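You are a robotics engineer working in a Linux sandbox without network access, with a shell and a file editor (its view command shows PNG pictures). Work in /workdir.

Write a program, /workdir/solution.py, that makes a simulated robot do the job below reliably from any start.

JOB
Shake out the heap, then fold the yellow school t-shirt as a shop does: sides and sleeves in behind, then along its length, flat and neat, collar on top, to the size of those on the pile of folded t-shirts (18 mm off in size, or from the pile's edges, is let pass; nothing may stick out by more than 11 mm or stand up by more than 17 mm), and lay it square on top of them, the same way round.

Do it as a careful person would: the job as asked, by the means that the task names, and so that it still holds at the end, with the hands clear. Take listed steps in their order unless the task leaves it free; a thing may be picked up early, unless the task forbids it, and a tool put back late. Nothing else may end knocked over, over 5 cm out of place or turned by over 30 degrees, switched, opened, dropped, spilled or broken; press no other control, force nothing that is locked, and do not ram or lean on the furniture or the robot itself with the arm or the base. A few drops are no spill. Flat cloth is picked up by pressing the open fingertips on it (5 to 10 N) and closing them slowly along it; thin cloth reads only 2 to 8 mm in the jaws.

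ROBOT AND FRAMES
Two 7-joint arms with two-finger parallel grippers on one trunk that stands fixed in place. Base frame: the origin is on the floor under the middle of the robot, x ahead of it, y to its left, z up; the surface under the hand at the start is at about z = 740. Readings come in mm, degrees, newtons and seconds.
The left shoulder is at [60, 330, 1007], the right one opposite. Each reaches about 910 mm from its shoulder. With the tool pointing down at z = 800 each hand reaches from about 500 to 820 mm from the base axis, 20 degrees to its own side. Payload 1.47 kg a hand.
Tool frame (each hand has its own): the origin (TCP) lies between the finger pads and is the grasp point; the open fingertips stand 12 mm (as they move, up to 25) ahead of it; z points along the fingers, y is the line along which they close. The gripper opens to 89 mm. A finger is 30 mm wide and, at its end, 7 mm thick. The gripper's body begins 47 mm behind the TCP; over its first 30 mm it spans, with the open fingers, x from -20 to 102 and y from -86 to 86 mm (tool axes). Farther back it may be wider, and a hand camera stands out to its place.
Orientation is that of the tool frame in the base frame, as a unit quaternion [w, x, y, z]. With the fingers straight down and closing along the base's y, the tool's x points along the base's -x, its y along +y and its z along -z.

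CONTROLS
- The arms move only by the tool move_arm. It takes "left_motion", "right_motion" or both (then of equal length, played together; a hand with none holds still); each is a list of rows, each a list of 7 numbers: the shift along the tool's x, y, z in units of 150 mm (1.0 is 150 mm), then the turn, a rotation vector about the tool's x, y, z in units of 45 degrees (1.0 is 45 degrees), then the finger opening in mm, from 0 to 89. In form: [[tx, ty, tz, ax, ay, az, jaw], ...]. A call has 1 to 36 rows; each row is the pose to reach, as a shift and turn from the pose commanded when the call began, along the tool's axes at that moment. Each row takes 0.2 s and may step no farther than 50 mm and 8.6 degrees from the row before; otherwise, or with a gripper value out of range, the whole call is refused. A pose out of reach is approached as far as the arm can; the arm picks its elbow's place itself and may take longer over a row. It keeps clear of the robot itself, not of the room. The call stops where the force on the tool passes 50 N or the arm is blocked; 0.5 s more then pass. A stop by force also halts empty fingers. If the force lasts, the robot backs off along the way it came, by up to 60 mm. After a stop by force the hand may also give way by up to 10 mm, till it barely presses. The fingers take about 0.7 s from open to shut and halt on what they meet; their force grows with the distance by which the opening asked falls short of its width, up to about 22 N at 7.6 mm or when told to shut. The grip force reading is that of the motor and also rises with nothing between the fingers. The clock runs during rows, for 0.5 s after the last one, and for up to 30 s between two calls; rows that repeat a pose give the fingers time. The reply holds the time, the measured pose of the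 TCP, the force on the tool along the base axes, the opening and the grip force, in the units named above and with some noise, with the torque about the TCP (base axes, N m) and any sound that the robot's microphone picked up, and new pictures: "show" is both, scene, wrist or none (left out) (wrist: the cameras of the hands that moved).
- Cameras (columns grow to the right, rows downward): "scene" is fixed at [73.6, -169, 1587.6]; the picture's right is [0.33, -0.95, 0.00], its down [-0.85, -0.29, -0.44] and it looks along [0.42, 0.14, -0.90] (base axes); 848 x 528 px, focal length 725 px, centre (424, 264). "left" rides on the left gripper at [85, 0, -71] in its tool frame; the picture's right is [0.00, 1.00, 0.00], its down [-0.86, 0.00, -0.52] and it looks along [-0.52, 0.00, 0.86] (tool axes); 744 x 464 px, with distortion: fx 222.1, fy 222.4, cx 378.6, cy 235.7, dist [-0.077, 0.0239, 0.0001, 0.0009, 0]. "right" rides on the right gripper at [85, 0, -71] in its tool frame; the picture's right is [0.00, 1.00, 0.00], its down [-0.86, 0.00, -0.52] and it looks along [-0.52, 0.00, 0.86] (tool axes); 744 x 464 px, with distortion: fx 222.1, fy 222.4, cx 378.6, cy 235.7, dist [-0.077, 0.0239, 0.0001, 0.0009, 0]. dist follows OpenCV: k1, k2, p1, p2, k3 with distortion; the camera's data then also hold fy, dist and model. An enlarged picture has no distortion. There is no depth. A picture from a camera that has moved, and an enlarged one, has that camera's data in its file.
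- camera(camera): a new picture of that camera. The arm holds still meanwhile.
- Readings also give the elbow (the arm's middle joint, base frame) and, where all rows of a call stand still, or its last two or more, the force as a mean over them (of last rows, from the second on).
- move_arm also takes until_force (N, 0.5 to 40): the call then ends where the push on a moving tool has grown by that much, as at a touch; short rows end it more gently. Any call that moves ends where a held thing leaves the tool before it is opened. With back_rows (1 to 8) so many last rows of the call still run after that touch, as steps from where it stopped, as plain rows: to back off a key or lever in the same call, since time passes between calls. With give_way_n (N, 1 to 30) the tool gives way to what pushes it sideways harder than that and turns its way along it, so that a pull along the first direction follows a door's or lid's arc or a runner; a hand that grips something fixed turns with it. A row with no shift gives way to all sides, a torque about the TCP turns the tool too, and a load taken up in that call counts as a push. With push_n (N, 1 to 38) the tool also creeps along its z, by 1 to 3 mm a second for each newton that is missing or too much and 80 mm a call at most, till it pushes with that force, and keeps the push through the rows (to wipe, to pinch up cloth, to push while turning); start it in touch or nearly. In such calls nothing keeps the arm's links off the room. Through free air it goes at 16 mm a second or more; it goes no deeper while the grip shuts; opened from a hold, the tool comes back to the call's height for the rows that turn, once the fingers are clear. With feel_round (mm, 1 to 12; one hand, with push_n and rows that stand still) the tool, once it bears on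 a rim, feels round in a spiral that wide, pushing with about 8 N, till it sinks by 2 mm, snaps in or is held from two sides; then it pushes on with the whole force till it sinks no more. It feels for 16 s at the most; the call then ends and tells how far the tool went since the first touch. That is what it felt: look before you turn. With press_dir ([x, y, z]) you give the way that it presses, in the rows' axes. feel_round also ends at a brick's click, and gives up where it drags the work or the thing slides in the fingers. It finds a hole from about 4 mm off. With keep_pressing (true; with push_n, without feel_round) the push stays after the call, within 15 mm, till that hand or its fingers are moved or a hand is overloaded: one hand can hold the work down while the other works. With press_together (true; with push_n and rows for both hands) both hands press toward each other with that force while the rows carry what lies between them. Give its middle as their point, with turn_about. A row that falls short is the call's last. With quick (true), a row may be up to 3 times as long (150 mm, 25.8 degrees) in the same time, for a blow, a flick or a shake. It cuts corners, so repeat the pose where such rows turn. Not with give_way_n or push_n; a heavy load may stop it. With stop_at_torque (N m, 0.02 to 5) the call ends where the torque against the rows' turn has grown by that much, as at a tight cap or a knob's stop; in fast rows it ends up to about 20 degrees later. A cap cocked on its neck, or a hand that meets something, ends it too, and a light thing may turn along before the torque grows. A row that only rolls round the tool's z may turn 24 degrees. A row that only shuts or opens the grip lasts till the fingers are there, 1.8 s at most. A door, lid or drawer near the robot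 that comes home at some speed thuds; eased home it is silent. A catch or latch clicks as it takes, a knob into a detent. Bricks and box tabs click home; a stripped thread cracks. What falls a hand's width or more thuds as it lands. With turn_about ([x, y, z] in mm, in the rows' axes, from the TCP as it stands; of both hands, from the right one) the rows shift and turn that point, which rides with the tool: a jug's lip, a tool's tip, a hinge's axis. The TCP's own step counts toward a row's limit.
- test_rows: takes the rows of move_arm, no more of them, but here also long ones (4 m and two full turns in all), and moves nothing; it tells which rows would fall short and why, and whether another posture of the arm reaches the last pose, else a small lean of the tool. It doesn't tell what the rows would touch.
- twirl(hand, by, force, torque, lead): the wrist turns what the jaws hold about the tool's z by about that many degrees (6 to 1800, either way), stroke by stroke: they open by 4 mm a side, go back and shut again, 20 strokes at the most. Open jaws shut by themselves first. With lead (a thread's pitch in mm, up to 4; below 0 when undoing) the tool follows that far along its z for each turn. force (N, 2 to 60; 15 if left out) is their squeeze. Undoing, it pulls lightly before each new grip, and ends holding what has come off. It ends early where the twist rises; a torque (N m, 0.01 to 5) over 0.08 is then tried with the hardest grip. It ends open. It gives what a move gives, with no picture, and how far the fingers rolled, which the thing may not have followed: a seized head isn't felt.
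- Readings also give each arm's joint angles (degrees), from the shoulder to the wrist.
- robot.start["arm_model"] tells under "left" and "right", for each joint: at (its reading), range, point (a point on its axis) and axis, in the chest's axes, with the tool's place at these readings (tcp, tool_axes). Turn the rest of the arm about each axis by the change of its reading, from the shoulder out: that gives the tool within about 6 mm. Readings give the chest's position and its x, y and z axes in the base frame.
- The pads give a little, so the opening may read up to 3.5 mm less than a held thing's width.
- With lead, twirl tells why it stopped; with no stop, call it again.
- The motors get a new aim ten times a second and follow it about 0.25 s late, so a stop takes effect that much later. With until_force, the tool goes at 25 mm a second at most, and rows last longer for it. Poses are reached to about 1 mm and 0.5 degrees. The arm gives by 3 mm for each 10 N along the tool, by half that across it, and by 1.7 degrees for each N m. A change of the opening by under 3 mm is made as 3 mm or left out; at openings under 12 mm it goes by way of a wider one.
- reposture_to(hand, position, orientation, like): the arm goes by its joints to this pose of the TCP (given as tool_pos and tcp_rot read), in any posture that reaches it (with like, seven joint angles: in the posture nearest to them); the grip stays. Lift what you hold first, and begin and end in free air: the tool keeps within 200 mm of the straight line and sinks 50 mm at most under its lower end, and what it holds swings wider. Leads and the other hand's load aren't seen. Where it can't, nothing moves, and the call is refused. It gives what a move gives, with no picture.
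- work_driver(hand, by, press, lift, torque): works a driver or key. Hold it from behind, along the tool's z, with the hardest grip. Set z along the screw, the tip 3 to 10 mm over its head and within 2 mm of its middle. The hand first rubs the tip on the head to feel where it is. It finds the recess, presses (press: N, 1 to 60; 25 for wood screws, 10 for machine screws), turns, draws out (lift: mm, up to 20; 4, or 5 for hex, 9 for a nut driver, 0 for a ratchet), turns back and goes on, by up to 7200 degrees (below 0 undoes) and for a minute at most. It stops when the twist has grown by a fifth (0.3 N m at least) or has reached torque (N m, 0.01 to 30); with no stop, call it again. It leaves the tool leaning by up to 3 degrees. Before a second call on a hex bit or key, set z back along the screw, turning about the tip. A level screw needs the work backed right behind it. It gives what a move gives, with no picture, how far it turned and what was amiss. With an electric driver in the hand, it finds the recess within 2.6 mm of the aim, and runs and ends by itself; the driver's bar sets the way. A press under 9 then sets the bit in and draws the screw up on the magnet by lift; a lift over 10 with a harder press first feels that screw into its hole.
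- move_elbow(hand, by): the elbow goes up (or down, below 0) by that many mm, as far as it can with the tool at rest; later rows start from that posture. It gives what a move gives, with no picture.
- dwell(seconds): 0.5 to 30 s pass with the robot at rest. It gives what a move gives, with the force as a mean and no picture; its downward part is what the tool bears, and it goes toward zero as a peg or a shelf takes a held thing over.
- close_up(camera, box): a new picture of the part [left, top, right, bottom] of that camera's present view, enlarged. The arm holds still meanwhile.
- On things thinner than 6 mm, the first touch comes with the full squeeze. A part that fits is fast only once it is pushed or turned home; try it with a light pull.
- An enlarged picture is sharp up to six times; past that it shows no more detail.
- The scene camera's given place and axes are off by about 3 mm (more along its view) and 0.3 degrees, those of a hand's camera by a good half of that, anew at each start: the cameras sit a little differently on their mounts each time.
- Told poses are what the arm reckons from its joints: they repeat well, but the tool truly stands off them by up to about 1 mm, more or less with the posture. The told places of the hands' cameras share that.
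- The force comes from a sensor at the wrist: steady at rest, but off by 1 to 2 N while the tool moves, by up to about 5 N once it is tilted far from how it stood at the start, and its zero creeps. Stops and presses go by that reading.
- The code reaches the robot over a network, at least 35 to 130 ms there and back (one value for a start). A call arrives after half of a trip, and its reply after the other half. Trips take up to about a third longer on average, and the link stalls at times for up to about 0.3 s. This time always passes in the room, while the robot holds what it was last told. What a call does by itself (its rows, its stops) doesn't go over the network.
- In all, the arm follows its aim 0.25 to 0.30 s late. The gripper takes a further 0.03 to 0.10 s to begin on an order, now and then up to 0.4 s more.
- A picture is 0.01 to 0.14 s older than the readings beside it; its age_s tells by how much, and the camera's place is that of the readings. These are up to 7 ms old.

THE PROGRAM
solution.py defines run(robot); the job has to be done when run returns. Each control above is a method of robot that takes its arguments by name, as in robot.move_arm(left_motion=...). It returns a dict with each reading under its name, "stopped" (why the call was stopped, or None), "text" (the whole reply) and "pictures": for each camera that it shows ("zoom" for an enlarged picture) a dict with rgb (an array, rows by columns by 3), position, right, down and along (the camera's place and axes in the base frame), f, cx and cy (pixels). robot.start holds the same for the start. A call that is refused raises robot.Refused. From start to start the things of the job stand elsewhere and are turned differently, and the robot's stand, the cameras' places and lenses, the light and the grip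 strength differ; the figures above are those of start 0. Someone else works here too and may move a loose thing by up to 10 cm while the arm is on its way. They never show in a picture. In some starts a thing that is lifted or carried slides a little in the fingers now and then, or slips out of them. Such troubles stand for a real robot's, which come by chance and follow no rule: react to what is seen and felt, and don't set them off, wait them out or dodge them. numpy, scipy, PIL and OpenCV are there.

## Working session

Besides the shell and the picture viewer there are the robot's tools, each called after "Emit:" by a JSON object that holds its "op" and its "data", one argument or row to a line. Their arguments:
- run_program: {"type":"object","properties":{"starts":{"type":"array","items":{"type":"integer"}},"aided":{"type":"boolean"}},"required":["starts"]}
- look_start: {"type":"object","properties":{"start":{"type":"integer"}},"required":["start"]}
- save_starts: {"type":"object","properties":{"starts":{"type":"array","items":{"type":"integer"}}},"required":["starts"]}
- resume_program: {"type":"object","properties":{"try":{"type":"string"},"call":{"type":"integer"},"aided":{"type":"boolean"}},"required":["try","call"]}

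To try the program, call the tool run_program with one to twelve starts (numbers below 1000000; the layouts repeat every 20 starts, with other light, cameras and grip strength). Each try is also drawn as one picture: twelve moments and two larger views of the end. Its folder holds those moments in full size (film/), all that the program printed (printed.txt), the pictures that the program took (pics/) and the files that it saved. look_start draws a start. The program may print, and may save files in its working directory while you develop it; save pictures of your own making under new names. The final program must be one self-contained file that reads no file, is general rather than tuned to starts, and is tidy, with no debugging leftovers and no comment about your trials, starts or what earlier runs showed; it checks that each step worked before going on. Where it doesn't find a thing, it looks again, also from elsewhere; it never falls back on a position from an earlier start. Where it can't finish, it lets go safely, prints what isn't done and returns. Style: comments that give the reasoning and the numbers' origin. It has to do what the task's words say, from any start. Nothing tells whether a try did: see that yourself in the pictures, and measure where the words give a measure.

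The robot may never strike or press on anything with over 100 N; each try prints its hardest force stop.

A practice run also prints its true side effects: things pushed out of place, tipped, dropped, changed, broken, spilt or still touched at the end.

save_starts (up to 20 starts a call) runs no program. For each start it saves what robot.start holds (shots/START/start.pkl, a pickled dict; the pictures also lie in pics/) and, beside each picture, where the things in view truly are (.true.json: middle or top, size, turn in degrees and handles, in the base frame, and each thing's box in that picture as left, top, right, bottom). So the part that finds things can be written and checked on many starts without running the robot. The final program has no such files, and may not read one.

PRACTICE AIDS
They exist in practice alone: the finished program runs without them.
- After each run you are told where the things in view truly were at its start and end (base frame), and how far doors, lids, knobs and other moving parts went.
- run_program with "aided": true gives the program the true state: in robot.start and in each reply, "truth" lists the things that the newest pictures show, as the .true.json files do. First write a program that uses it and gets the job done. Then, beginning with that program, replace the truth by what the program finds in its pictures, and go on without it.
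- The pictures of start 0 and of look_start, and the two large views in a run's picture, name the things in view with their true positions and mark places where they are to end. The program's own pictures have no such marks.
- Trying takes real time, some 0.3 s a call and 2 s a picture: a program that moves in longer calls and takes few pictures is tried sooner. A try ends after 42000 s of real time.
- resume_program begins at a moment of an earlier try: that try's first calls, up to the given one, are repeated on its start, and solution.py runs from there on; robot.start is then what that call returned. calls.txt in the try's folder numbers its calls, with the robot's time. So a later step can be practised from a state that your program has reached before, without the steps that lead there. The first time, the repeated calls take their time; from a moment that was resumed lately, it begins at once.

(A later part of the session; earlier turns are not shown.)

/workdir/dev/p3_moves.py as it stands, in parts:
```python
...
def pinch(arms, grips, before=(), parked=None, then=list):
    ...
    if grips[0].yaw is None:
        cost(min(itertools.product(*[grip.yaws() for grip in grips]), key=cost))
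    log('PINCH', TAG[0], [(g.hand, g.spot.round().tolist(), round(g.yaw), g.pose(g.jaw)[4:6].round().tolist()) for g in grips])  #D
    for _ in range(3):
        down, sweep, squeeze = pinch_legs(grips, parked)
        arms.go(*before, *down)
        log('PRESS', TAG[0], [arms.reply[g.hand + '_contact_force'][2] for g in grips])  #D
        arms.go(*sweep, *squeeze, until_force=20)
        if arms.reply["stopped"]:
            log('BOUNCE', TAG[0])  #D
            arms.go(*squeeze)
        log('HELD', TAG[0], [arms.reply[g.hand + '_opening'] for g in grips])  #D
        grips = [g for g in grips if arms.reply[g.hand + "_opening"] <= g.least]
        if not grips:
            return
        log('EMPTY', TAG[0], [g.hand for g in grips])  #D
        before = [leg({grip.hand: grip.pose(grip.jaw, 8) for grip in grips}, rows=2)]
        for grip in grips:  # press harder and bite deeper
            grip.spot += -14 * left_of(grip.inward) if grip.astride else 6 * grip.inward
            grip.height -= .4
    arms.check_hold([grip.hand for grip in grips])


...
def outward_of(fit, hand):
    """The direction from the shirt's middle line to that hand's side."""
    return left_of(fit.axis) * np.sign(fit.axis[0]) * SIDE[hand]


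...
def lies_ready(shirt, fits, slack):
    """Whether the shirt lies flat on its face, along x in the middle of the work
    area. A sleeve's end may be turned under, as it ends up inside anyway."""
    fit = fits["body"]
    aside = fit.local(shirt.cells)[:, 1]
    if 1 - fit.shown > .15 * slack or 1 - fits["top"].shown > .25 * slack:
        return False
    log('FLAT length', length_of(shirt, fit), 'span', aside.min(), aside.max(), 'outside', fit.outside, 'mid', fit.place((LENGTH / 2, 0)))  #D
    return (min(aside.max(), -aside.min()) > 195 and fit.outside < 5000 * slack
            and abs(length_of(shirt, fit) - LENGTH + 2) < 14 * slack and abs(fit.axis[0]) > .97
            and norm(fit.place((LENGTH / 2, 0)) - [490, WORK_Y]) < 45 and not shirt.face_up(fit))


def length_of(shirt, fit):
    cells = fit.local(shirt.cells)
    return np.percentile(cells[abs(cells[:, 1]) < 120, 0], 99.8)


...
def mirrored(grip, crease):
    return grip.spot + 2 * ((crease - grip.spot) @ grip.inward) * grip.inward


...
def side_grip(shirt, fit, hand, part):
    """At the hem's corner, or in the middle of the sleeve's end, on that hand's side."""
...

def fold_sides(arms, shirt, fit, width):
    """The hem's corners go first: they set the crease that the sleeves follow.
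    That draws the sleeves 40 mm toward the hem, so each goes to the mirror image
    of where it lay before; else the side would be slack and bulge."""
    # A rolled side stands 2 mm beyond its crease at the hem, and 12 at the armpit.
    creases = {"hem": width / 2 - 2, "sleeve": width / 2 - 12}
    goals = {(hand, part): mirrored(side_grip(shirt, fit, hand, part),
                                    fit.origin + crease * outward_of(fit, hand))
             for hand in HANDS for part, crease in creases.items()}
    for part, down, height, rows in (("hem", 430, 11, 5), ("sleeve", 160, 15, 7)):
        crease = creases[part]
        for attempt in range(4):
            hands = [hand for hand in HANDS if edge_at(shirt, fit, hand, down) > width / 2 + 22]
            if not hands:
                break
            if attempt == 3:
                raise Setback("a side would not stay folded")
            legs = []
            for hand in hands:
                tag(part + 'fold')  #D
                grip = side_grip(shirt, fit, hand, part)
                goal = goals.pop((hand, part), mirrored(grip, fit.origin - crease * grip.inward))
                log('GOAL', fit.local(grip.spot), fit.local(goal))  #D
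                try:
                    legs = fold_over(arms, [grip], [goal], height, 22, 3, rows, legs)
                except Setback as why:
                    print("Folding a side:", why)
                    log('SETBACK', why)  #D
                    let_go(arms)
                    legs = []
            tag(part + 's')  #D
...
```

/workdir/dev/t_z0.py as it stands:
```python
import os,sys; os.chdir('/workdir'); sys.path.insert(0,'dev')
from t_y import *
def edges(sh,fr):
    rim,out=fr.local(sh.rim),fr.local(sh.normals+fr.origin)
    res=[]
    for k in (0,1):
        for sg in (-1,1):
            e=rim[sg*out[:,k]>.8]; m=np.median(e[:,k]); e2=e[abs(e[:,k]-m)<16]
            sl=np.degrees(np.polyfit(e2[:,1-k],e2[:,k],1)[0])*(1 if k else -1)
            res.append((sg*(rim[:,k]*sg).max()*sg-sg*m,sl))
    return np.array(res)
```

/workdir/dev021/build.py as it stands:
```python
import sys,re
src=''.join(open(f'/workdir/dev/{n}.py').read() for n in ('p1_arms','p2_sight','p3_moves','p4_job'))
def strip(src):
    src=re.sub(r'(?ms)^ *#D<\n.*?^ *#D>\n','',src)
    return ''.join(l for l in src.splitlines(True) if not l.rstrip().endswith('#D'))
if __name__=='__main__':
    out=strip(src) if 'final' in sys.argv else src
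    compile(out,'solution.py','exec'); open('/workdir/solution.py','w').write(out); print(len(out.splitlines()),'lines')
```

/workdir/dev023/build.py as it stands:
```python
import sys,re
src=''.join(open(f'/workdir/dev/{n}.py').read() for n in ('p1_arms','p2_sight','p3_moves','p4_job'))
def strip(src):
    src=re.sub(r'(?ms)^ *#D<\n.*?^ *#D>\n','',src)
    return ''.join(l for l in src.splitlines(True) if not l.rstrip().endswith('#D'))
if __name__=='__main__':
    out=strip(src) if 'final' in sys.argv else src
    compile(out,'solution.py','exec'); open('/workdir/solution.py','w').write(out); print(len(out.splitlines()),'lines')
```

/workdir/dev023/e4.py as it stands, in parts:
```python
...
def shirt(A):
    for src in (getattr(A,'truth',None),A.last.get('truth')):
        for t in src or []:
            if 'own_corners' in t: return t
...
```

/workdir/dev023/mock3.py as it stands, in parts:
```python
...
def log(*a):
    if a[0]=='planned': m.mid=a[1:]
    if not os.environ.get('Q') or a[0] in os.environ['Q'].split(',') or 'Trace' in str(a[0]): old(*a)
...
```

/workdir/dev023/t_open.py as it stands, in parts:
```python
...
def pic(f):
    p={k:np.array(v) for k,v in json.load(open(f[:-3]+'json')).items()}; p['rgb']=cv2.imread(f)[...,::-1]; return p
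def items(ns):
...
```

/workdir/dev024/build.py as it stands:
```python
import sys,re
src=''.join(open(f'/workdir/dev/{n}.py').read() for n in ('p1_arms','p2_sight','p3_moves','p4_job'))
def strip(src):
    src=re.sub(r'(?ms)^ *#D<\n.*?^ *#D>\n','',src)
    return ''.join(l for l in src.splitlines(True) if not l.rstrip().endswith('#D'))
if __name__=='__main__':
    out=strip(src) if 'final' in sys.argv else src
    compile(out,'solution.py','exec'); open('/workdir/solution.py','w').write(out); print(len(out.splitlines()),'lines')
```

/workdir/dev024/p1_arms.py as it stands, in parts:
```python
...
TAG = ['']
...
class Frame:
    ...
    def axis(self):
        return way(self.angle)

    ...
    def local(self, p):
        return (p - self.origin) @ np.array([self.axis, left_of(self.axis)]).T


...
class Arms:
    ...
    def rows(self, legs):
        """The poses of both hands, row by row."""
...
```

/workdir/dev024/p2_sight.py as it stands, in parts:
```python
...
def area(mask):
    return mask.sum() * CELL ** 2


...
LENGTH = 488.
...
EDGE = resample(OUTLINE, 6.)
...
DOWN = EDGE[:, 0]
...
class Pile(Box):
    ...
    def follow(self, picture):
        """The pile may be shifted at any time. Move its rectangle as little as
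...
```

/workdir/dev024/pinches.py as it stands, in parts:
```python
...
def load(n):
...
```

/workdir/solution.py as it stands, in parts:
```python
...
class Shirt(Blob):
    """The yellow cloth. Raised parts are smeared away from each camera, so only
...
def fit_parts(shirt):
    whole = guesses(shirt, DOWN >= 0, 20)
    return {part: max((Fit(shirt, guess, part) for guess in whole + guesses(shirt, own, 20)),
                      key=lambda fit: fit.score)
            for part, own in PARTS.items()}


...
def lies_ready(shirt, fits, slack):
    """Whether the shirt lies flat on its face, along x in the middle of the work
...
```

View /workdir/view/o.png

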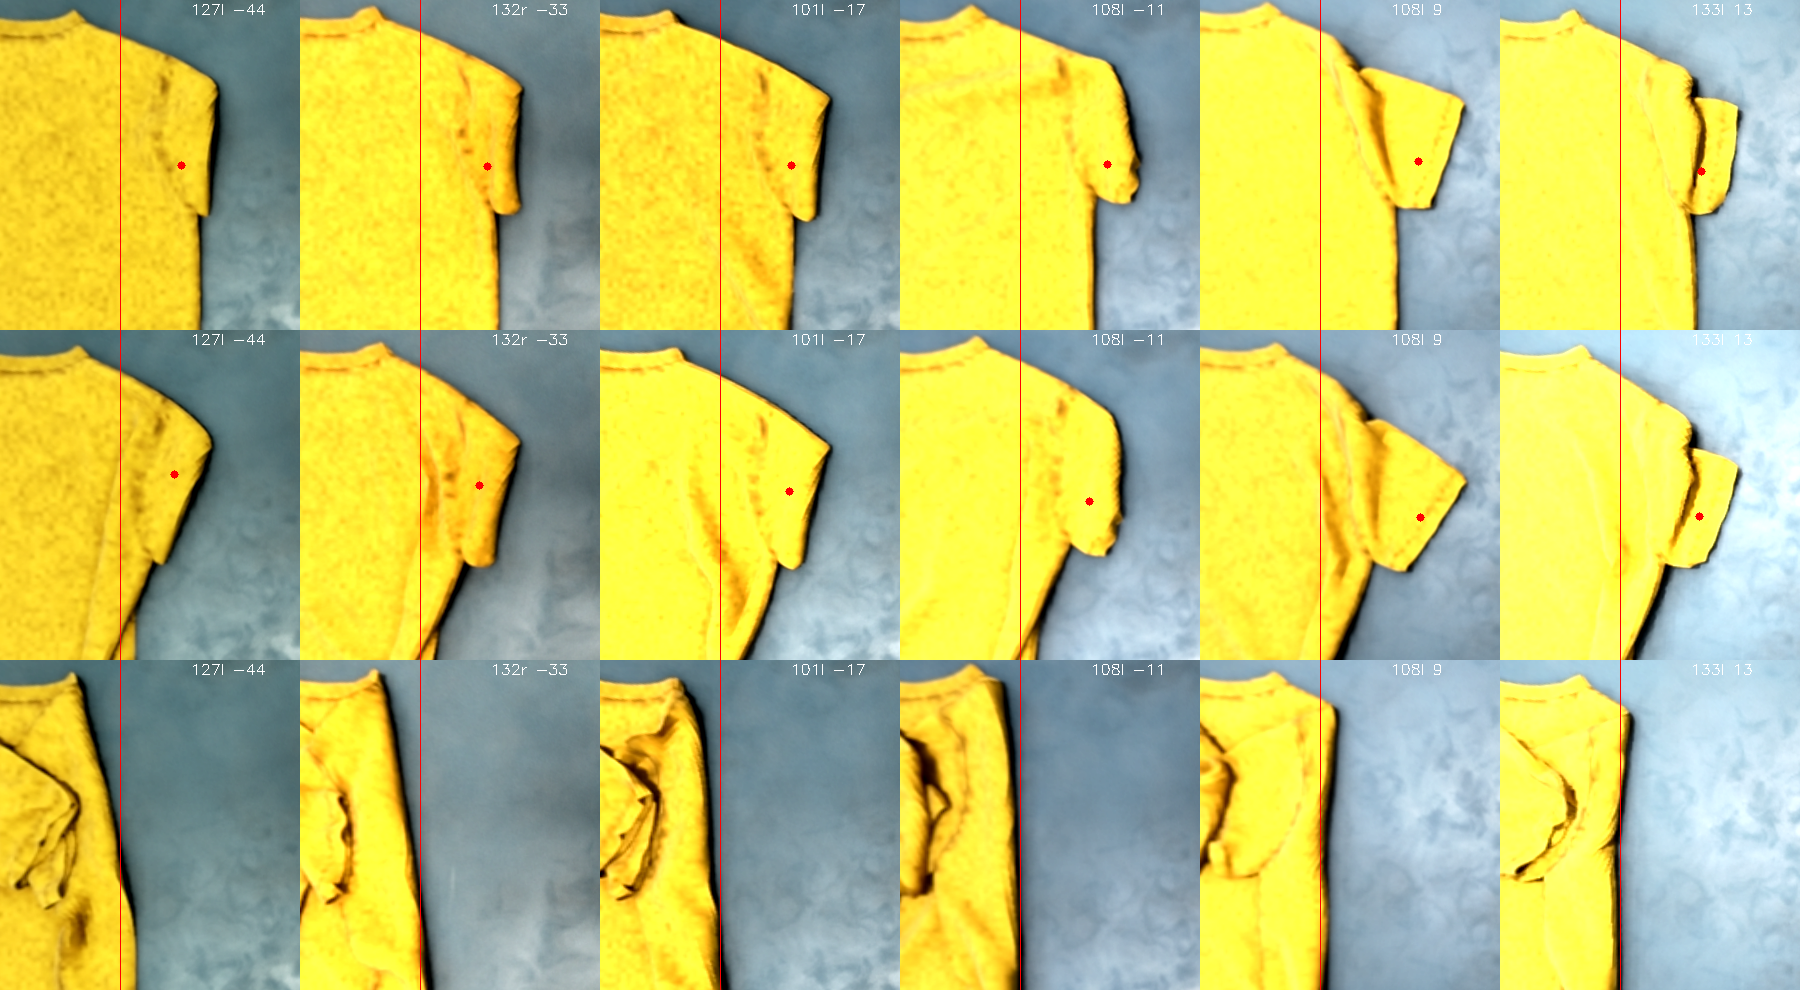

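```bash
cd /workdir; cat > dev/t_m.py <<'E'
import pickle,numpy as np
np.set_printoptions(precision=2,suppress=True,linewidth=170)
R=pickle.load(open('/workdir/dev/sides.pkl','rb'))
D=[(r['n'],r['s'],h,d,np.cos(np.radians(r['fit'][1]))) for r in R for h,d in r['sides'].items()]
Y=np.array([d[3]['W'] for d in D]); f=np.array([d[3]['flat'] for d in D]); p=np.array([d[3]['hems'] for d in D]); r23=np.array([d[0]==23 for d in D])*1.
pleat=(p[:,1]<=201)&(Y[:,0]-Y[:,4]>5); dd=np.arange(50,451,50)
def feats(shift,drop,r23):
    chord=2*(p[:,1]-96)+drop
    return np.c_[np.ones(len(D)),r23,(shift-20)/chord*100,drop,(p[:,1]-215)/10,(p[:,0]-170)/10]
X=feats(p[:,0]-f[:,0],f[:,1]-p[:,1],r23); C=np.linalg.lstsq(X[~pleat],Y[~pleat],rcond=None)[0]
for n,c in zip('one run23 slant% drop out down'.split(),C): print('%-7s'%n,c)
print('resid sd',(Y-X@C)[~pleat].std(0))
t=(p[:,1]<190)&~pleat; o=~t&~pleat; ch=2*(p[:,1]-98.5)
for name,sh in dict(c20=20+0*ch,c23=23+0*ch,i1725=np.interp(ch,[140,240],[17,25]),i1422=np.interp(ch,[140,240],[14,22]),s10=.1*ch).items():
    Z=Y+(feats(sh,0*sh,0*sh)-X)@C+3*np.array([1.1,.85,.7,.5,.4,.25,.15,0,0])-2*np.array([0,0,0,.25,.5,.65,.8,1,1])
    print('%-6s'%name,'tucked',Z[t].mean(0).round(),'open',Z[o].mean(0).round(),'sd',Z[~pleat].std(0).round(1),'pleated',Z[pleat][:,[0,4,8]].round().tolist())
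m=(r23==0); print('as was','tucked',Y[t&m].mean(0).round(),'open',Y[o&m].mean(0).round())
E
python dev/t_m.py
```

```text
one     [ 94.39  97.88  97.91  98.77 100.98 102.18 102.59 102.93 100.49]
run23   [6.6  5.24 5.11 4.39 4.44 4.21 4.38 4.06 3.82]
slant%  [ 0.62  0.25 -0.22 -0.62 -0.74 -0.64 -0.6  -0.36 -0.19]
drop    [-0.39 -0.39 -0.24 -0.17 -0.22 -0.2  -0.23 -0.17 -0.16]
out     [0.44 0.73 1.29 1.57 1.24 1.07 1.07 0.62 0.14]
down    [0.75 0.77 1.04 1.6  1.97 1.48 0.8  0.31 0.33]
resid sd [3.88 4.01 4.15 4.61 4.52 4.35 4.34 3.55 4.26]
c20    tucked [93. 95. 91. 89. 91. 93. 94. 97. 97.] open [ 98. 101. 100. 100. 102. 102. 102. 101.  99.] sd [4.3 4.7 5.7 6.9 6.7 5.9 5.3 3.9 4.3] pleated [[115.0, 94.0, 94.0], [110.0, 104.0, 91.0], [122.0, 107.0, 96.0]]
c23    tucked [95. 95. 91. 87. 89. 92. 93. 97. 97.] open [ 99. 101. 100. 100. 101. 101. 101. 101.  98.] sd [4.2 4.6 5.7 7.1 6.9 6.1 5.5 3.9 4.3] pleated [[116.0, 93.0, 94.0], [111.0, 103.0, 91.0], [123.0, 106.0, 96.0]]
i1725  tucked [92. 94. 92. 90. 92. 94. 95. 98. 98.] open [ 99. 101. 100.  99. 101. 101. 101. 100.  98.] sd [4.8 4.9 5.4 6.2 6.  5.3 4.9 3.7 4.3] pleated [[114.0, 95.0, 94.0], [110.0, 103.0, 91.0], [122.0, 107.0, 96.0]]
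i1422  tucked [91. 94. 92. 91. 94. 96. 97. 99. 98.] open [ 98. 101. 100. 100. 102. 102. 101. 101.  99.] sd [4.9 5.  5.4 6.1 5.8 5.2 4.8 3.7 4.3] pleated [[113.0, 96.0, 95.0], [110.0, 104.0, 91.0], [121.0, 108.0, 97.0]]
s10    tucked [91. 93. 92. 91. 94. 96. 97. 99. 98.] open [ 99. 101. 100. 100. 101. 101. 101. 101.  98.] sd [5.1 5.  5.3 5.8 5.6 5.  4.6 3.6 4.3] pleated [[113.0, 96.0, 94.0], [110.0, 104.0, 91.0], [121.0, 108.0, 97.0]]
as was tucked [ 76.  85.  90.  97. 102. 104. 106. 107. 105.] open [ 93.  97.  98.  99. 101. 102. 102. 102.  99.]
```

```bash
cd /workdir; cat > dev/t_n.py <<'E'
import os,sys; os.chdir('/workdir'); sys.path.insert(0,'dev')
from t_h import *
R=pickle.load(open('dev/sides.pkl','rb')); rows=[]
for r in R:
    sh=g['Shirt']([pic(f) for f in r['files'][0]]); fit=g['Frame'](*r['fit'])
    for h,d in r['sides'].items():
        out=g['outward_of'](fit,h); dn=fit.local(sh.cells)[:,0]; v=(sh.cells-fit.origin)@out
        top=np.array([dn[abs(v-o)<2].min()-np.interp(o,[70,150,215],[11,43,76]) if (abs(v-o)<2).any() else 99 for o in (100,120,140,150,160,170,180,190)])
        rows.append((d['W'][0]-d['W'][4]-.6*(d['hems'][0]-d['flat'][0]-20)/(2*(d['hems'][1]-96))*230,r['s'],h[0],round(d['reach']),top.round().astype(int),d['W'][[0,2,4,8]].round().astype(int)))
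for x in sorted(rows,key=lambda a:a[0]): print('%4.0f'%x[0],*x[1:])
E
python dev/t_n.py
```

```text
 -15 128 r 248 [ 0 -1 -1  2  1  2  3  6] [ 90 102 108 103]
 -13 126 r 267 [2 4 6 6 7 6 7 8] [ 91  95 102  93]
 -12 116 r 263 [ 1 -1  2  4  4  9  6  2] [101 110 114 108]
 -12 132 l 269 [ 2  0  0  0  1  0 -1  0] [ 82  89  95 100]
 -12 116 l 264 [-7 -6 -6 -3 -6 -4 -3 -3] [ 99 103 109 105]
 -11 131 l 265 [2 3 3 3 2 3 2 3] [ 90  97 101  97]
 -11 136 r 272 [ 0  0  0  1 -4 -5 -4 -4] [ 87  93  97 100]
 -11 125 r 255 [4 4 3 5 4 3 4 5] [ 94  98 102 102]
 -11 133 r 270 [-6 -5 -4 -6 -5 -5 -6 -6] [ 91  98 101  98]
 -10 135 r 255 [-3 -3 -1  1  2  5  6 13] [ 91 103 104  96]
  -9 116 r 236 [3 4 1 1 1 2 1 5] [106 111 115 110]
  -9 124 l 266 [ 0  3  3  5  2  2 -1 -4] [ 95 101 105 103]
  -9 114 l 262 [3 4 6 8 3 2 3 3] [101 102 109 107]
  -9 119 r 241 [-4  0  8 12 15 16 20 25] [ 96 109 116 105]
  -9 119 l 257 [4 6 6 6 7 8 7 8] [ 92  99 100 101]
  -9 125 l 244 [ 3  3 10 12 13 14 14 15] [ 90  98 104 100]
  -8 115 r 266 [-2 -2 -2  1 -2 -1 -2  0] [ 99 105 111  99]
  -8 127 r 274 [-2 -2 -2 -2 -3 -2 -3 -2] [101 102 107 107]
  -8 114 r 270 [-4 -4 -3 -1 -4 -3 -4 -3] [ 97 104 107 108]
  -8 130 r 263 [1 0 2 4 2 3 4 6] [ 98 100 106 102]
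  -8 131 r 273 [-2 -3 -3 -3 -2 -4 -3 -2] [ 94  97 101 105]
  -8 103 l 262 [ 3  5  7  7  8 17 12 11] [ 98 101 105 107]
  -8 118 r 269 [4 4 5 7 6 5 4 5] [ 99 102 107 114]
  -8 101 r 257 [0 3 5 3 5 4 5 5] [ 95 102 105 108]
  -7 115 l 248 [ 9  9  8 10  9 10 13 16] [103 108 114 107]
  -7 130 l 261 [1 2 2 4 3 3 4 3] [91 97 97 96]
  -7 124 r 276 [ -6  -8  -8  -7  -8 -13 -16 -18] [ 97  99 103  99]
  -6 102 r 263 [ 5  3  4  4  3 -6 -8 -9] [105 104 111 108]
  -5 114 l 263 [0 2 2 3 0 1 4 7] [101 101 104 108]
  -5 129 r 265 [2 4 6 3 2 3 2 1] [ 90  98 100  93]
  -5 103 r 272 [-3 -3 -1 -1 -2 -3 -5 -2] [ 92 101 101  97]
  -5 100 l 262 [1 1 3 3 2 3 4 3] [102 104 108 102]
  -4 108 l 243 [ 0  0  2  4  5 10 19 15] [101 112 114 111]
  -4 128 l 215 [-2 -1 -1  1 -1  0  1  1] [ 82  90  98 107]
  -4 126 l 259 [-3 -3 -1 -1 -2  1 -1  0] [95 97 98 99]
  -4 116 l 209 [-1  1  8 12 20 28 43 55] [ 97 106 112 104]
  -4 117 r 222 [-1 -1  0  0 -1  0  1  4] [ 92 105 112 101]
  -3 135 l 243 [ 2  4  6  8  7  8 11 14] [ 97  99 101  94]
  -2 102 l 269 [ -5  -5  -4  -4  -9 -11 -14 -18] [ 98  99 101 108]
  -2 116 l 267 [ 0 -1 -2 -2 -2 -3 -2 -2] [ 99 101 102 103]
  -1 117 l 264 [0 0 0 1 6 3 4 4] [102 101 103  97]
  -1 115 l 264 [3 5 6 8 7 6 1 4] [108 104 106 107]
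  -1 116 r 215 [2 3 2 1 0 2 3 5] [ 90 101 108 106]
  -1 108 r 257 [ 1  1  1  3  2 -1  0  1] [ 95  94  98 107]
  -0 118 l 203 [-7 -5 -1 -1 -3 -2 -1  4] [ 85  96 105 104]
  -0 132 r 203 [-1 -1  1  1  0  1  1  4] [ 72  89 105 104]
   0 129 l 214 [-2 -2  1  1  2  1  2  1] [ 82  89  95 103]
   2 108 r 213 [  4   4   2   2  -3  -8  -9 -10] [ 83  87  98 101]
   2 108 l 217 [ -3  -2  -2  -2  -3  -6  -9 -10] [85 93 96 99]
   4 125 l 252 [-4 -3  0  1 -2 -5 -5 -6] [ 95  94  94 100]
   4 127 l 198 [4 3 5 3 2 1 4 4] [ 69  94 113 107]
   4 115 r 262 [-9 -7 -5 -7 -7 -8 -5 -4] [101 101 100  92]
   4 136 l 209 [2 5 3 3 2 4 3 4] [ 75  90 100 104]
   5 108 l 242 [ 2  3 18 14 11  9  8  5] [116 106 106  97]
   5 101 l 208 [5 6 6 9 8 7 8 9] [ 81  88  97 103]
   7 125 r 242 [ 0  0 -1 -2 -3 -5 -7 -6] [104  94  93  95]
  10 100 r 244 [-1  3  9 13 20 20 21 24] [106  98 106 102]
  11 108 r 195 [-5 -4 -5 -5 -7 -6 -5 -1] [ 73  97 109 104]
  14 114 r 219 [-5 -2 -2  0  7 24 21 16] [122 109 114 103]
  17 133 l 217 [ 5  6  9  9  8  8 27 24] [109  97  96  96]
```

```bash
cd /workdir; cat > dev/t_o.py <<'E'
import os,sys; os.chdir('/workdir'); sys.path.insert(0,'dev')
from t_h import *
R=pickle.load(open('dev/sides.pkl','rb'))
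def f(r):
    sh=g['Shirt']([pic(f) for f in r['files'][0]]); F=g['fit_parts'](sh); fit=F['body']
    E,N=g['EDGE'],g['EDGE_NORMALS']; m=(abs(E[:,1])>120)&(abs(E[:,1])<186)&(E[:,0]<100)
    c=fit.local(sh.cells); 
    drop=max(c[abs(c[:,1]-v)<2,0].min(initial=300)-d for d,v in E[m])
    return drop,F['top'].shown,r['s'],[ (round(d['reach']),round(d['W'][0]-d['W'][8])) for d in r['sides'].values()]
for x in sorted(Pool(2).map(f,R)): print('%3.0f %.2f'%x[:2],*x[2:])
E
python dev/t_o.py
```

```text
  1 1.00 125 [(252, -5), (242, 9)]
  3 0.97 132 [(269, -19), (203, -31)]
  3 1.00 116 [(264, -5), (236, -4)]
  4 0.90 108 [(217, -14), (213, -18)]
  4 1.00 124 [(266, -8), (276, -2)]
  5 1.00 102 [(269, -11), (263, -3)]
  5 1.00 131 [(265, -7), (273, -11)]
  5 1.00 130 [(261, -6), (263, -5)]
  5 1.00 136 [(209, -29), (272, -14)]
  5 1.00 129 [(214, -21), (265, -3)]
  5 1.00 117 [(264, 5), (222, -9)]
  7 0.95 128 [(215, -25), (248, -13)]
  7 0.95 127 [(198, -38), (274, -6)]
  7 0.95 118 [(203, -19), (269, -15)]
  8 1.00 126 [(259, -4), (267, -2)]
  8 0.92 101 [(208, -22), (257, -12)]
  9 1.00 114 [(262, -5), (270, -11)]
  9 1.00 116 [(267, -4), (263, -7)]
  9 1.00 115 [(264, 0), (266, 0)]
 12 0.90 135 [(243, 3), (255, -5)]
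 13 0.97 115 [(248, -3), (262, 9)]
 16 0.90 108 [(242, 19), (195, -31)]
 17 1.00 103 [(262, -9), (272, -5)]
 18 0.82 125 [(244, -10), (255, -7)]
 19 1.00 108 [(243, -10), (257, -12)]
 22 0.77 119 [(257, -9), (241, -9)]
 23 0.79 100 [(262, 0), (244, 4)]
 24 0.80 114 [(263, -7), (219, 19)]
 29 0.90 133 [(217, 12), (270, -7)]
 48 0.78 116 [(209, -8), (215, -16)]
```

```bash
cd /workdir; python - <<'E'
p='dev/p3_moves.py'; s=open(p).read()
def rep(a,b):
    global s
    assert s.count(a)==1,(s.count(a),a); s=s.replace(a,b)
rep('''        if arms.reply["stopped"]:
            log('BOUNCE', TAG[0])  #D
''','''        bounced = arms.reply["stopped"]
        if bounced:
            log('BOUNCE', TAG[0])  #D
''')
rep('''        for grip in grips:  # press harder and bite deeper
''','''        for grip in grips:  # bite deeper, and press harder unless that cut the sweep short
''')
rep('''            grip.height -= .4
''','''            grip.height += .3 if bounced else -.4
''')
rep('''    area. A sleeve's end may be turned under, as it ends up inside anyway."""
    fit = fits["body"]
    aside = fit.local(shirt.cells)[:, 1]
    if 1 - fit.shown > .15 * slack or 1 - fits["top"].shown > .25 * slack:
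        return False
''','''    area. A sleeve's end may be turned under, as it ends up inside anyway. A pleat,
    which shows as a notch in the shoulder's line, would open in the fold and bulge."""
    fit = fits["body"]
    down, aside = fit.local(shirt.cells).T
    if 1 - fit.shown > .15 * slack or 1 - fits["top"].shown > .25 * slack:
        return False
    shoulders = EDGE[(DOWN < 61) & (abs(EDGE[:, 1]) > 120)]
    notch = max(down[abs(aside - out) < 2].min(initial=LENGTH) - due for due, out in shoulders)
''')
rep('''    return (min(aside.max(), -aside.min()) > 195 and fit.outside < 5000 * slack
            and abs(length_of(shirt, fit) - LENGTH + 2) < 14 * slack and abs(fit.axis[0]) > .97
''','''    return (min(aside.max(), -aside.min()) > 195 and notch < 23 * slack ** 2
            and fit.outside < 5000 * slack
            and abs(length_of(shirt, fit) - LENGTH + 2) < 14 * slack and abs(fit.axis[0]) > .97
''')
rep('''def fold_sides(arms, shirt, fit, width):
    """The hem's corners go first: they set the crease that the sleeves follow.
    That draws the sleeves 40 mm toward the hem, so each goes to the mirror image
    of where it lay before; else the side would be slack and bulge."""
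    # A rolled side stands 2 mm beyond its crease at the hem, and 12 at the armpit.
    creases = {"hem": width / 2 - 2, "sleeve": width / 2 - 12}
    goals = {(hand, part): mirrored(side_grip(shirt, fit, hand, part),
                                    fit.origin + crease * outward_of(fit, hand))
             for hand in HANDS for part, crease in creases.items()}
    for part, down, height, rows in (("hem", 430, 11, 5), ("sleeve", 160, 15, 7)):
        crease = creases[part]
''','''def side_goal(grip, fit, part, width):
    """Where a side's grip is laid down, so that the folded side is straight."""
    out = (fit.origin - grip.spot) @ grip.inward
    # A rolled side stands 4 mm beyond its crease at the hem and 9 at the armpit, but
    # only 3 there if the sleeve is short because its end is turned under.
    roll = 4 if part == "hem" else np.interp(out, [170, 215], [3, 9])
    # Folding the hem's corner has swung the sleeve toward the hem by a tenth of its
    # way across. Unless that is undone, the crease slants in toward the collar.
    slant = 0 if part == "hem" else .1
    return grip.spot + 2 * (out - width / 2 + roll) * (grip.inward - slant * fit.axis)


def fold_sides(arms, shirt, fit, width):
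    """The hem's corners go first: they set the crease that the sleeves follow."""
    for part, down, height, rows in (("hem", 430, 11, 5), ("sleeve", 160, 15, 7)):
''')
rep('''                goal = goals.pop((hand, part), mirrored(grip, fit.origin - crease * grip.inward))
''','''                goal = side_goal(grip, fit, part, width)
''')
open(p,'w').write(s)
E
python dev/build.py; for c in 0 1; do CASE=$c ST=3 Q=SETBACK,AGAIN,GOAL,WIDTHS python dev/mock3.py | tail -9; done; cat dev/t_y.py | head -30
```

```text
1420 lines
GOAL [453.0, 152.0] [453.0, 45.0]
GOAL [453.0, -152.9] [453.0, -44.1]
GOAL [183.0, 211.3] [159.5, -23.3]
GOAL [182.8, -212.9] [159.0, 25.3]
WIDTHS [(107, 108), (105, 108), (105, 109), (106, 107), (106, 108), (105, 109), (107, 108), (105, 108), (105, 109)]
On the pile of 246 by 218 mm: 241 by 215, off its edges by 11, sticks out by 1, stands up by 3.
Done: the shirt lies folded on the pile.
clock 123
GOAL [455.0, -152.5] [455.0, -44.6]
GOAL [455.0, 154.1] [455.0, 43.0]
GOAL [183.9, -211.6] [160.3, 23.7]
GOAL [183.2, 211.1] [159.8, -22.9]
WIDTHS [(106, 107), (106, 108), (106, 108), (106, 108), (106, 108), (107, 109), (106, 107), (107, 108), (106, 107)]
On the pile of 246 by 218 mm: 241 by 215, off its edges by 11, sticks out by 1, stands up by 3.
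Done: the shirt lies folded on the pile.
clock 124
import os,sys; os.chdir('/workdir'); sys.path.insert(0,'dev')
from t_open import *
np.set_printoptions(precision=1,suppress=True)
# (start, folded picture, placed picture)
L=[(100,145,157),(101,94,105),(102,69,82),(103,144,155),(108,93,None),(108,177,None),(108,245,255),(113,103,114),(114,117,128),(114,208,219),(115,88,100),(115,187,198),(116,89,102),(116,205,None),(116,283,293),(117,97,108),(118,134,148),(119,68,81)]
def box(f,z,guess=None):
    sh=g['Shirt']([pic(f)],z)
    if guess is None: guess=cv2.minAreaRect(sh.cells.astype('f4'))[2]
    b=g['Box'](sh,guess); ang=b.angle+90*(b.size[1]>b.size[0])
    ends=[g['Frame'](b.origin+(b.size.max()/2)*g['way'](a),a+180) for a in (ang,ang+180)]
    c=max(ends,key=lambda e:g['area']((sh.colour<0)&(g['norm'](e.local(g['MAP'])-[190,0])<35)))
    return sh,g['Box'](sh,c.angle+180)
def draw(sh,b,lab,s=1.3):
    P=b.place(-(np.moveaxis(np.indices((int(290*s),int(270*s))),0,-1)/s-[145,135]))
    im=np.ascontiguousarray(g['sample'](sh.pictures[0],sh.pictures[0]['rgb'],sh.z,P).astype('u1'))
    px=lambda q:(int((135-q[1])*s),int((145-q[0])*s))
    cv2.rectangle(im,px(b.size/2),px(-b.size/2),(0,0,255),1)
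    rim=b.local(sh.rim); lo=-b.size/2-rim.min(0); hi=rim.max(0)-b.size/2
    cv2.putText(im,lab,(2,12),0,.45,(255,255,255)); cv2.putText(im,f'col {hi[0]:.0f} fold {lo[0]:.0f} L {hi[1]:.0f} R {lo[1]:.0f} {b.size[0]:.0f}x{b.size[1]:.0f}',(2,int(290*s)-4),0,.45,(255,255,255))
    return im
if __name__=='__main__':
    ims=[]
    a,b_=int(sys.argv[1]),int(sys.argv[2])
    for s,k1,k2 in L[a:b_]:
        for k,z in ((k1,751),(k2,792)):
            if k is None: ims.append(np.zeros((5,5,3),'u1')); continue
            sh,b=box(f'runs/023_start{s}/pics/{k:03d}_zoom.png',z); ims.append(draw(sh,b,f'{s} {k}'))
    tile(ims,6)
```

```bash
cd /workdir; python dev/build.py final; head -12 dev/t_open.py; cat > dev/t_p.py <<'E'
import os,sys; os.chdir('/workdir'); sys.path.insert(0,'dev')
from t_h import *
import importlib.util
sp=importlib.util.spec_from_file_location('sol','/workdir/solution.py'); M=importlib.util.module_from_spec(sp); sp.loader.exec_module(M)
R=pickle.load(open('dev/sides.pkl','rb'))
def f(r):
    sh=M.Shirt([pic(f) for f in r['files'][0]]); F=M.fit_parts(sh); fit=F['body']; s2=M.Shirt([pic(f) for f in r['files'][1]]); out=[]
    for h in M.HANDS:
        gr=M.side_grip(s2,fit,h,'sleeve'); go=M.side_goal(gr,fit,'sleeve',203.); o=M.outward_of(fit,h); d=r['sides'][h]
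        out.append('%s old (%3.0f,%3.0f) new (%3.0f,%3.0f) W50-450 %3.0f'%(h[0],d['flat'][0],2*(203/2-12)-d['flat'][1],fit.local(go)[0],(go-fit.origin)@o,d['W'][0]-d['W'][8]))
    return r['s'],[int(M.lies_ready(sh,F,k)) for k in (1,1.5,2)],*out
for x in Pool(2).map(f,R): print(*x)
E
python dev/t_p.py; grep -n "def fold_sides" -A3 solution.py; grep -n "fold_sides(" solution.py; grep -h "On the pile" runs/024_start*/printed.txt; awk 'length>100' solution.py
```

```text
1353 lines
import sys,pickle,ast; sys.path.insert(0,'/workdir/dev')
from v import *
import build
from multiprocessing import Pool
g={}; exec(build.src,g); g['log']=lambda *a:None
def pic(f):
    p={k:np.array(v) for k,v in json.load(open(f[:-3]+'json')).items()}; p['rgb']=cv2.imread(f)[...,::-1]; return p
def items(ns):
    out=[]
    for n in ns:
        for r in runs(n):
            s=r.split('start')[1]; L=open(r+'/log.txt').read()
124 [1, 1, 1] l old (151,-41) new (145,-33) W50-450  -8 r old (142,-53) new (136,-47) W50-450  -2
125 [1, 1, 1] l old (165,-28) new (152,-23) W50-450 -10 r old (150,-24) new (152,-20) W50-450  -7
125 [1, 1, 1] l old (119,-26) new (111,-24) W50-450  -5 r old (151,-26) new (155,-13) W50-450   9
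126 [1, 1, 1] l old (151,-35) new (148,-26) W50-450  -4 r old (161,-43) new (161,-23) W50-450  -2
127 [1, 1, 1] l old (156, 18) new (124, 42) W50-450 -38 r old (158,-50) new (157,-34) W50-450  -6
128 [1, 1, 1] l old (142,  4) new (132, 21) W50-450 -25 r old (159,-36) new (152,-22) W50-450 -13
129 [1, 1, 1] l old (142,  5) new (132, 22) W50-450 -21 r old (160,-44) new (149,-27) W50-450  -3
130 [1, 1, 1] l old (158,-39) new (156,-32) W50-450  -6 r old (158,-39) new (154,-25) W50-450  -5
131 [1, 1, 1] l old (160,-43) new (155,-31) W50-450  -7 r old (156,-45) new (153,-31) W50-450 -11
132 [1, 1, 1] l old (157,-47) new (150,-31) W50-450 -19 r old (156, 11) new (134, 37) W50-450 -31
133 [0, 1, 1] l old (161, -3) new (160, 15) W50-450  12 r old (149,-43) new (146,-27) W50-450  -7
135 [1, 1, 1] l old (162,-33) new (157,-28) W50-450   3 r old (162,-31) new (156,-19) W50-450  -5
136 [1, 1, 1] l old (156,  6) new (131, 28) W50-450 -29 r old (154,-46) new (151,-33) W50-450 -14
100 [1, 1, 1] l old (159,-38) new (152,-32) W50-450   0 r old (172,-22) new (155,-13) W50-450   4
101 [1, 1, 1] l old (155,  8) new (137, 27) W50-450 -22 r old (152,-30) new (146,-22) W50-450 -12
102 [1, 1, 1] l old (139,-48) new (130,-40) W50-450 -11 r old (151,-42) new (146,-34) W50-450  -3
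103 [1, 1, 1] l old (165,-37) new (163,-26) W50-450  -9 r old (155,-47) new (141,-33) W50-450  -5
108 [1, 1, 1] l old (161,-24) new (144,-17) W50-450 -10 r old (160,-38) new (152,-28) W50-450 -12
108 [1, 1, 1] l old (151,-20) new (157,-11) W50-450  19 r old (145, 15) new (116, 44) W50-450 -31
108 [1, 1, 1] l old (155, -9) new (147, 27) W50-450 -14 r old (155, -1) new (146, 33) W50-450 -18
114 [0, 1, 1] l old (161,-37) new (160,-29) W50-450  -7 r old (155, -5) new (150, 12) W50-450  19
114 [1, 1, 1] l old (161,-38) new (158,-34) W50-450  -5 r old (154,-42) new (145,-34) W50-450 -11
115 [1, 1, 1] l old (167,-25) new (159,-21) W50-450  -3 r old (146,-36) new (137,-26) W50-450   9
115 [1, 1, 1] l old (164,-43) new (164,-37) W50-450   0 r old (158,-42) new (146,-35) W50-450  -0
116 [0, 1, 1] l old (177, -1) new (165,  9) W50-450  -8 r old (147,  4) new (131, 21) W50-450 -16
116 [1, 1, 1] l old (153,-41) new (149,-37) W50-450  -5 r old (150,-28) new (148,-14) W50-450  -4
116 [1, 1, 1] l old (155,-46) new (149,-35) W50-450  -4 r old (159,-40) new (153,-24) W50-450  -7
117 [1, 1, 1] l old (155,-37) new (153,-29) W50-450   5 r old (148, -3) new (135, 22) W50-450  -9
118 [1, 1, 1] l old (153,  6) new (137, 28) W50-450 -19 r old (162,-44) new (157,-30) W50-450 -15
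119 [1, 1, 1] l old (160,-47) new (154,-35) W50-450  -9 r old (159,-17) new (142, -9) W50-450  -9
1107:def fold_sides(arms, shirt, fit, width):
1108-    """The hem's corners go first: they set the crease that the sleeves follow."""
1109-    for part, down, height, rows in (("hem", 430, 11, 5), ("sleeve", 160, 15, 7)):
1110-        for attempt in range(4):
1107:def fold_sides(arms, shirt, fit, width):
1332:            shirt, strip = fold_sides(arms, shirt, fit, pile.size[1])
On the pile of 245 by 216 mm: 240 by 219, off its edges by 9, sticks out by 4, stands up by 13.
On the pile of 244 by 216 mm: 249 by 232, off its edges by 14, sticks out by 11, stands up by 9.
On the pile of 244 by 215 mm: 249 by 222, off its edges by 8, sticks out by 9, stands up by 14.
On the pile of 242 by 215 mm: 243 by 217, off its edges by 11, sticks out by 7, stands up by 8.
On the pile of 245 by 216 mm: 241 by 221, off its edges by 7, sticks out by 5, stands up by 10.
On the pile of 242 by 214 mm: 247 by 219, off its edges by 8, sticks out by 6, stands up by 8.
On the pile of 246 by 216 mm: 256 by 221, off its edges by 12, sticks out by 10, stands up by 9.
On the pile of 245 by 216 mm: 248 by 222, off its edges by 11, sticks out by 10, stands up by 8.
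On the pile of 245 by 217 mm: 248 by 228, off its edges by 13, sticks out by 8, stands up by 9.
On the pile of 244 by 216 mm: 240 by 227, off its edges by 7, sticks out by 6, stands up by 11.
On the pile of 244 by 216 mm: 247 by 218, off its edges by 14, sticks out by 6, stands up by 13.
On the pile of 245 by 217 mm: 244 by 225, off its edges by 10, sticks out by 5, stands up by 8.
On the pile of 244 by 214 mm: 241 by 217, off its edges by 11, sticks out by 5, stands up by 7.
```

```bash
cd /workdir; mkdir -p dev025; cp dev/p[1-4]_*.py dev025/; cp solution.py dev025/solution_final.py; md5sum solution.py; python -m pyflakes solution.py 2>/dev/null; grep -c "#D\|log(" solution.py
```

```text
6776757e8918d905510e650ac3abaec7  solution.py
2
```

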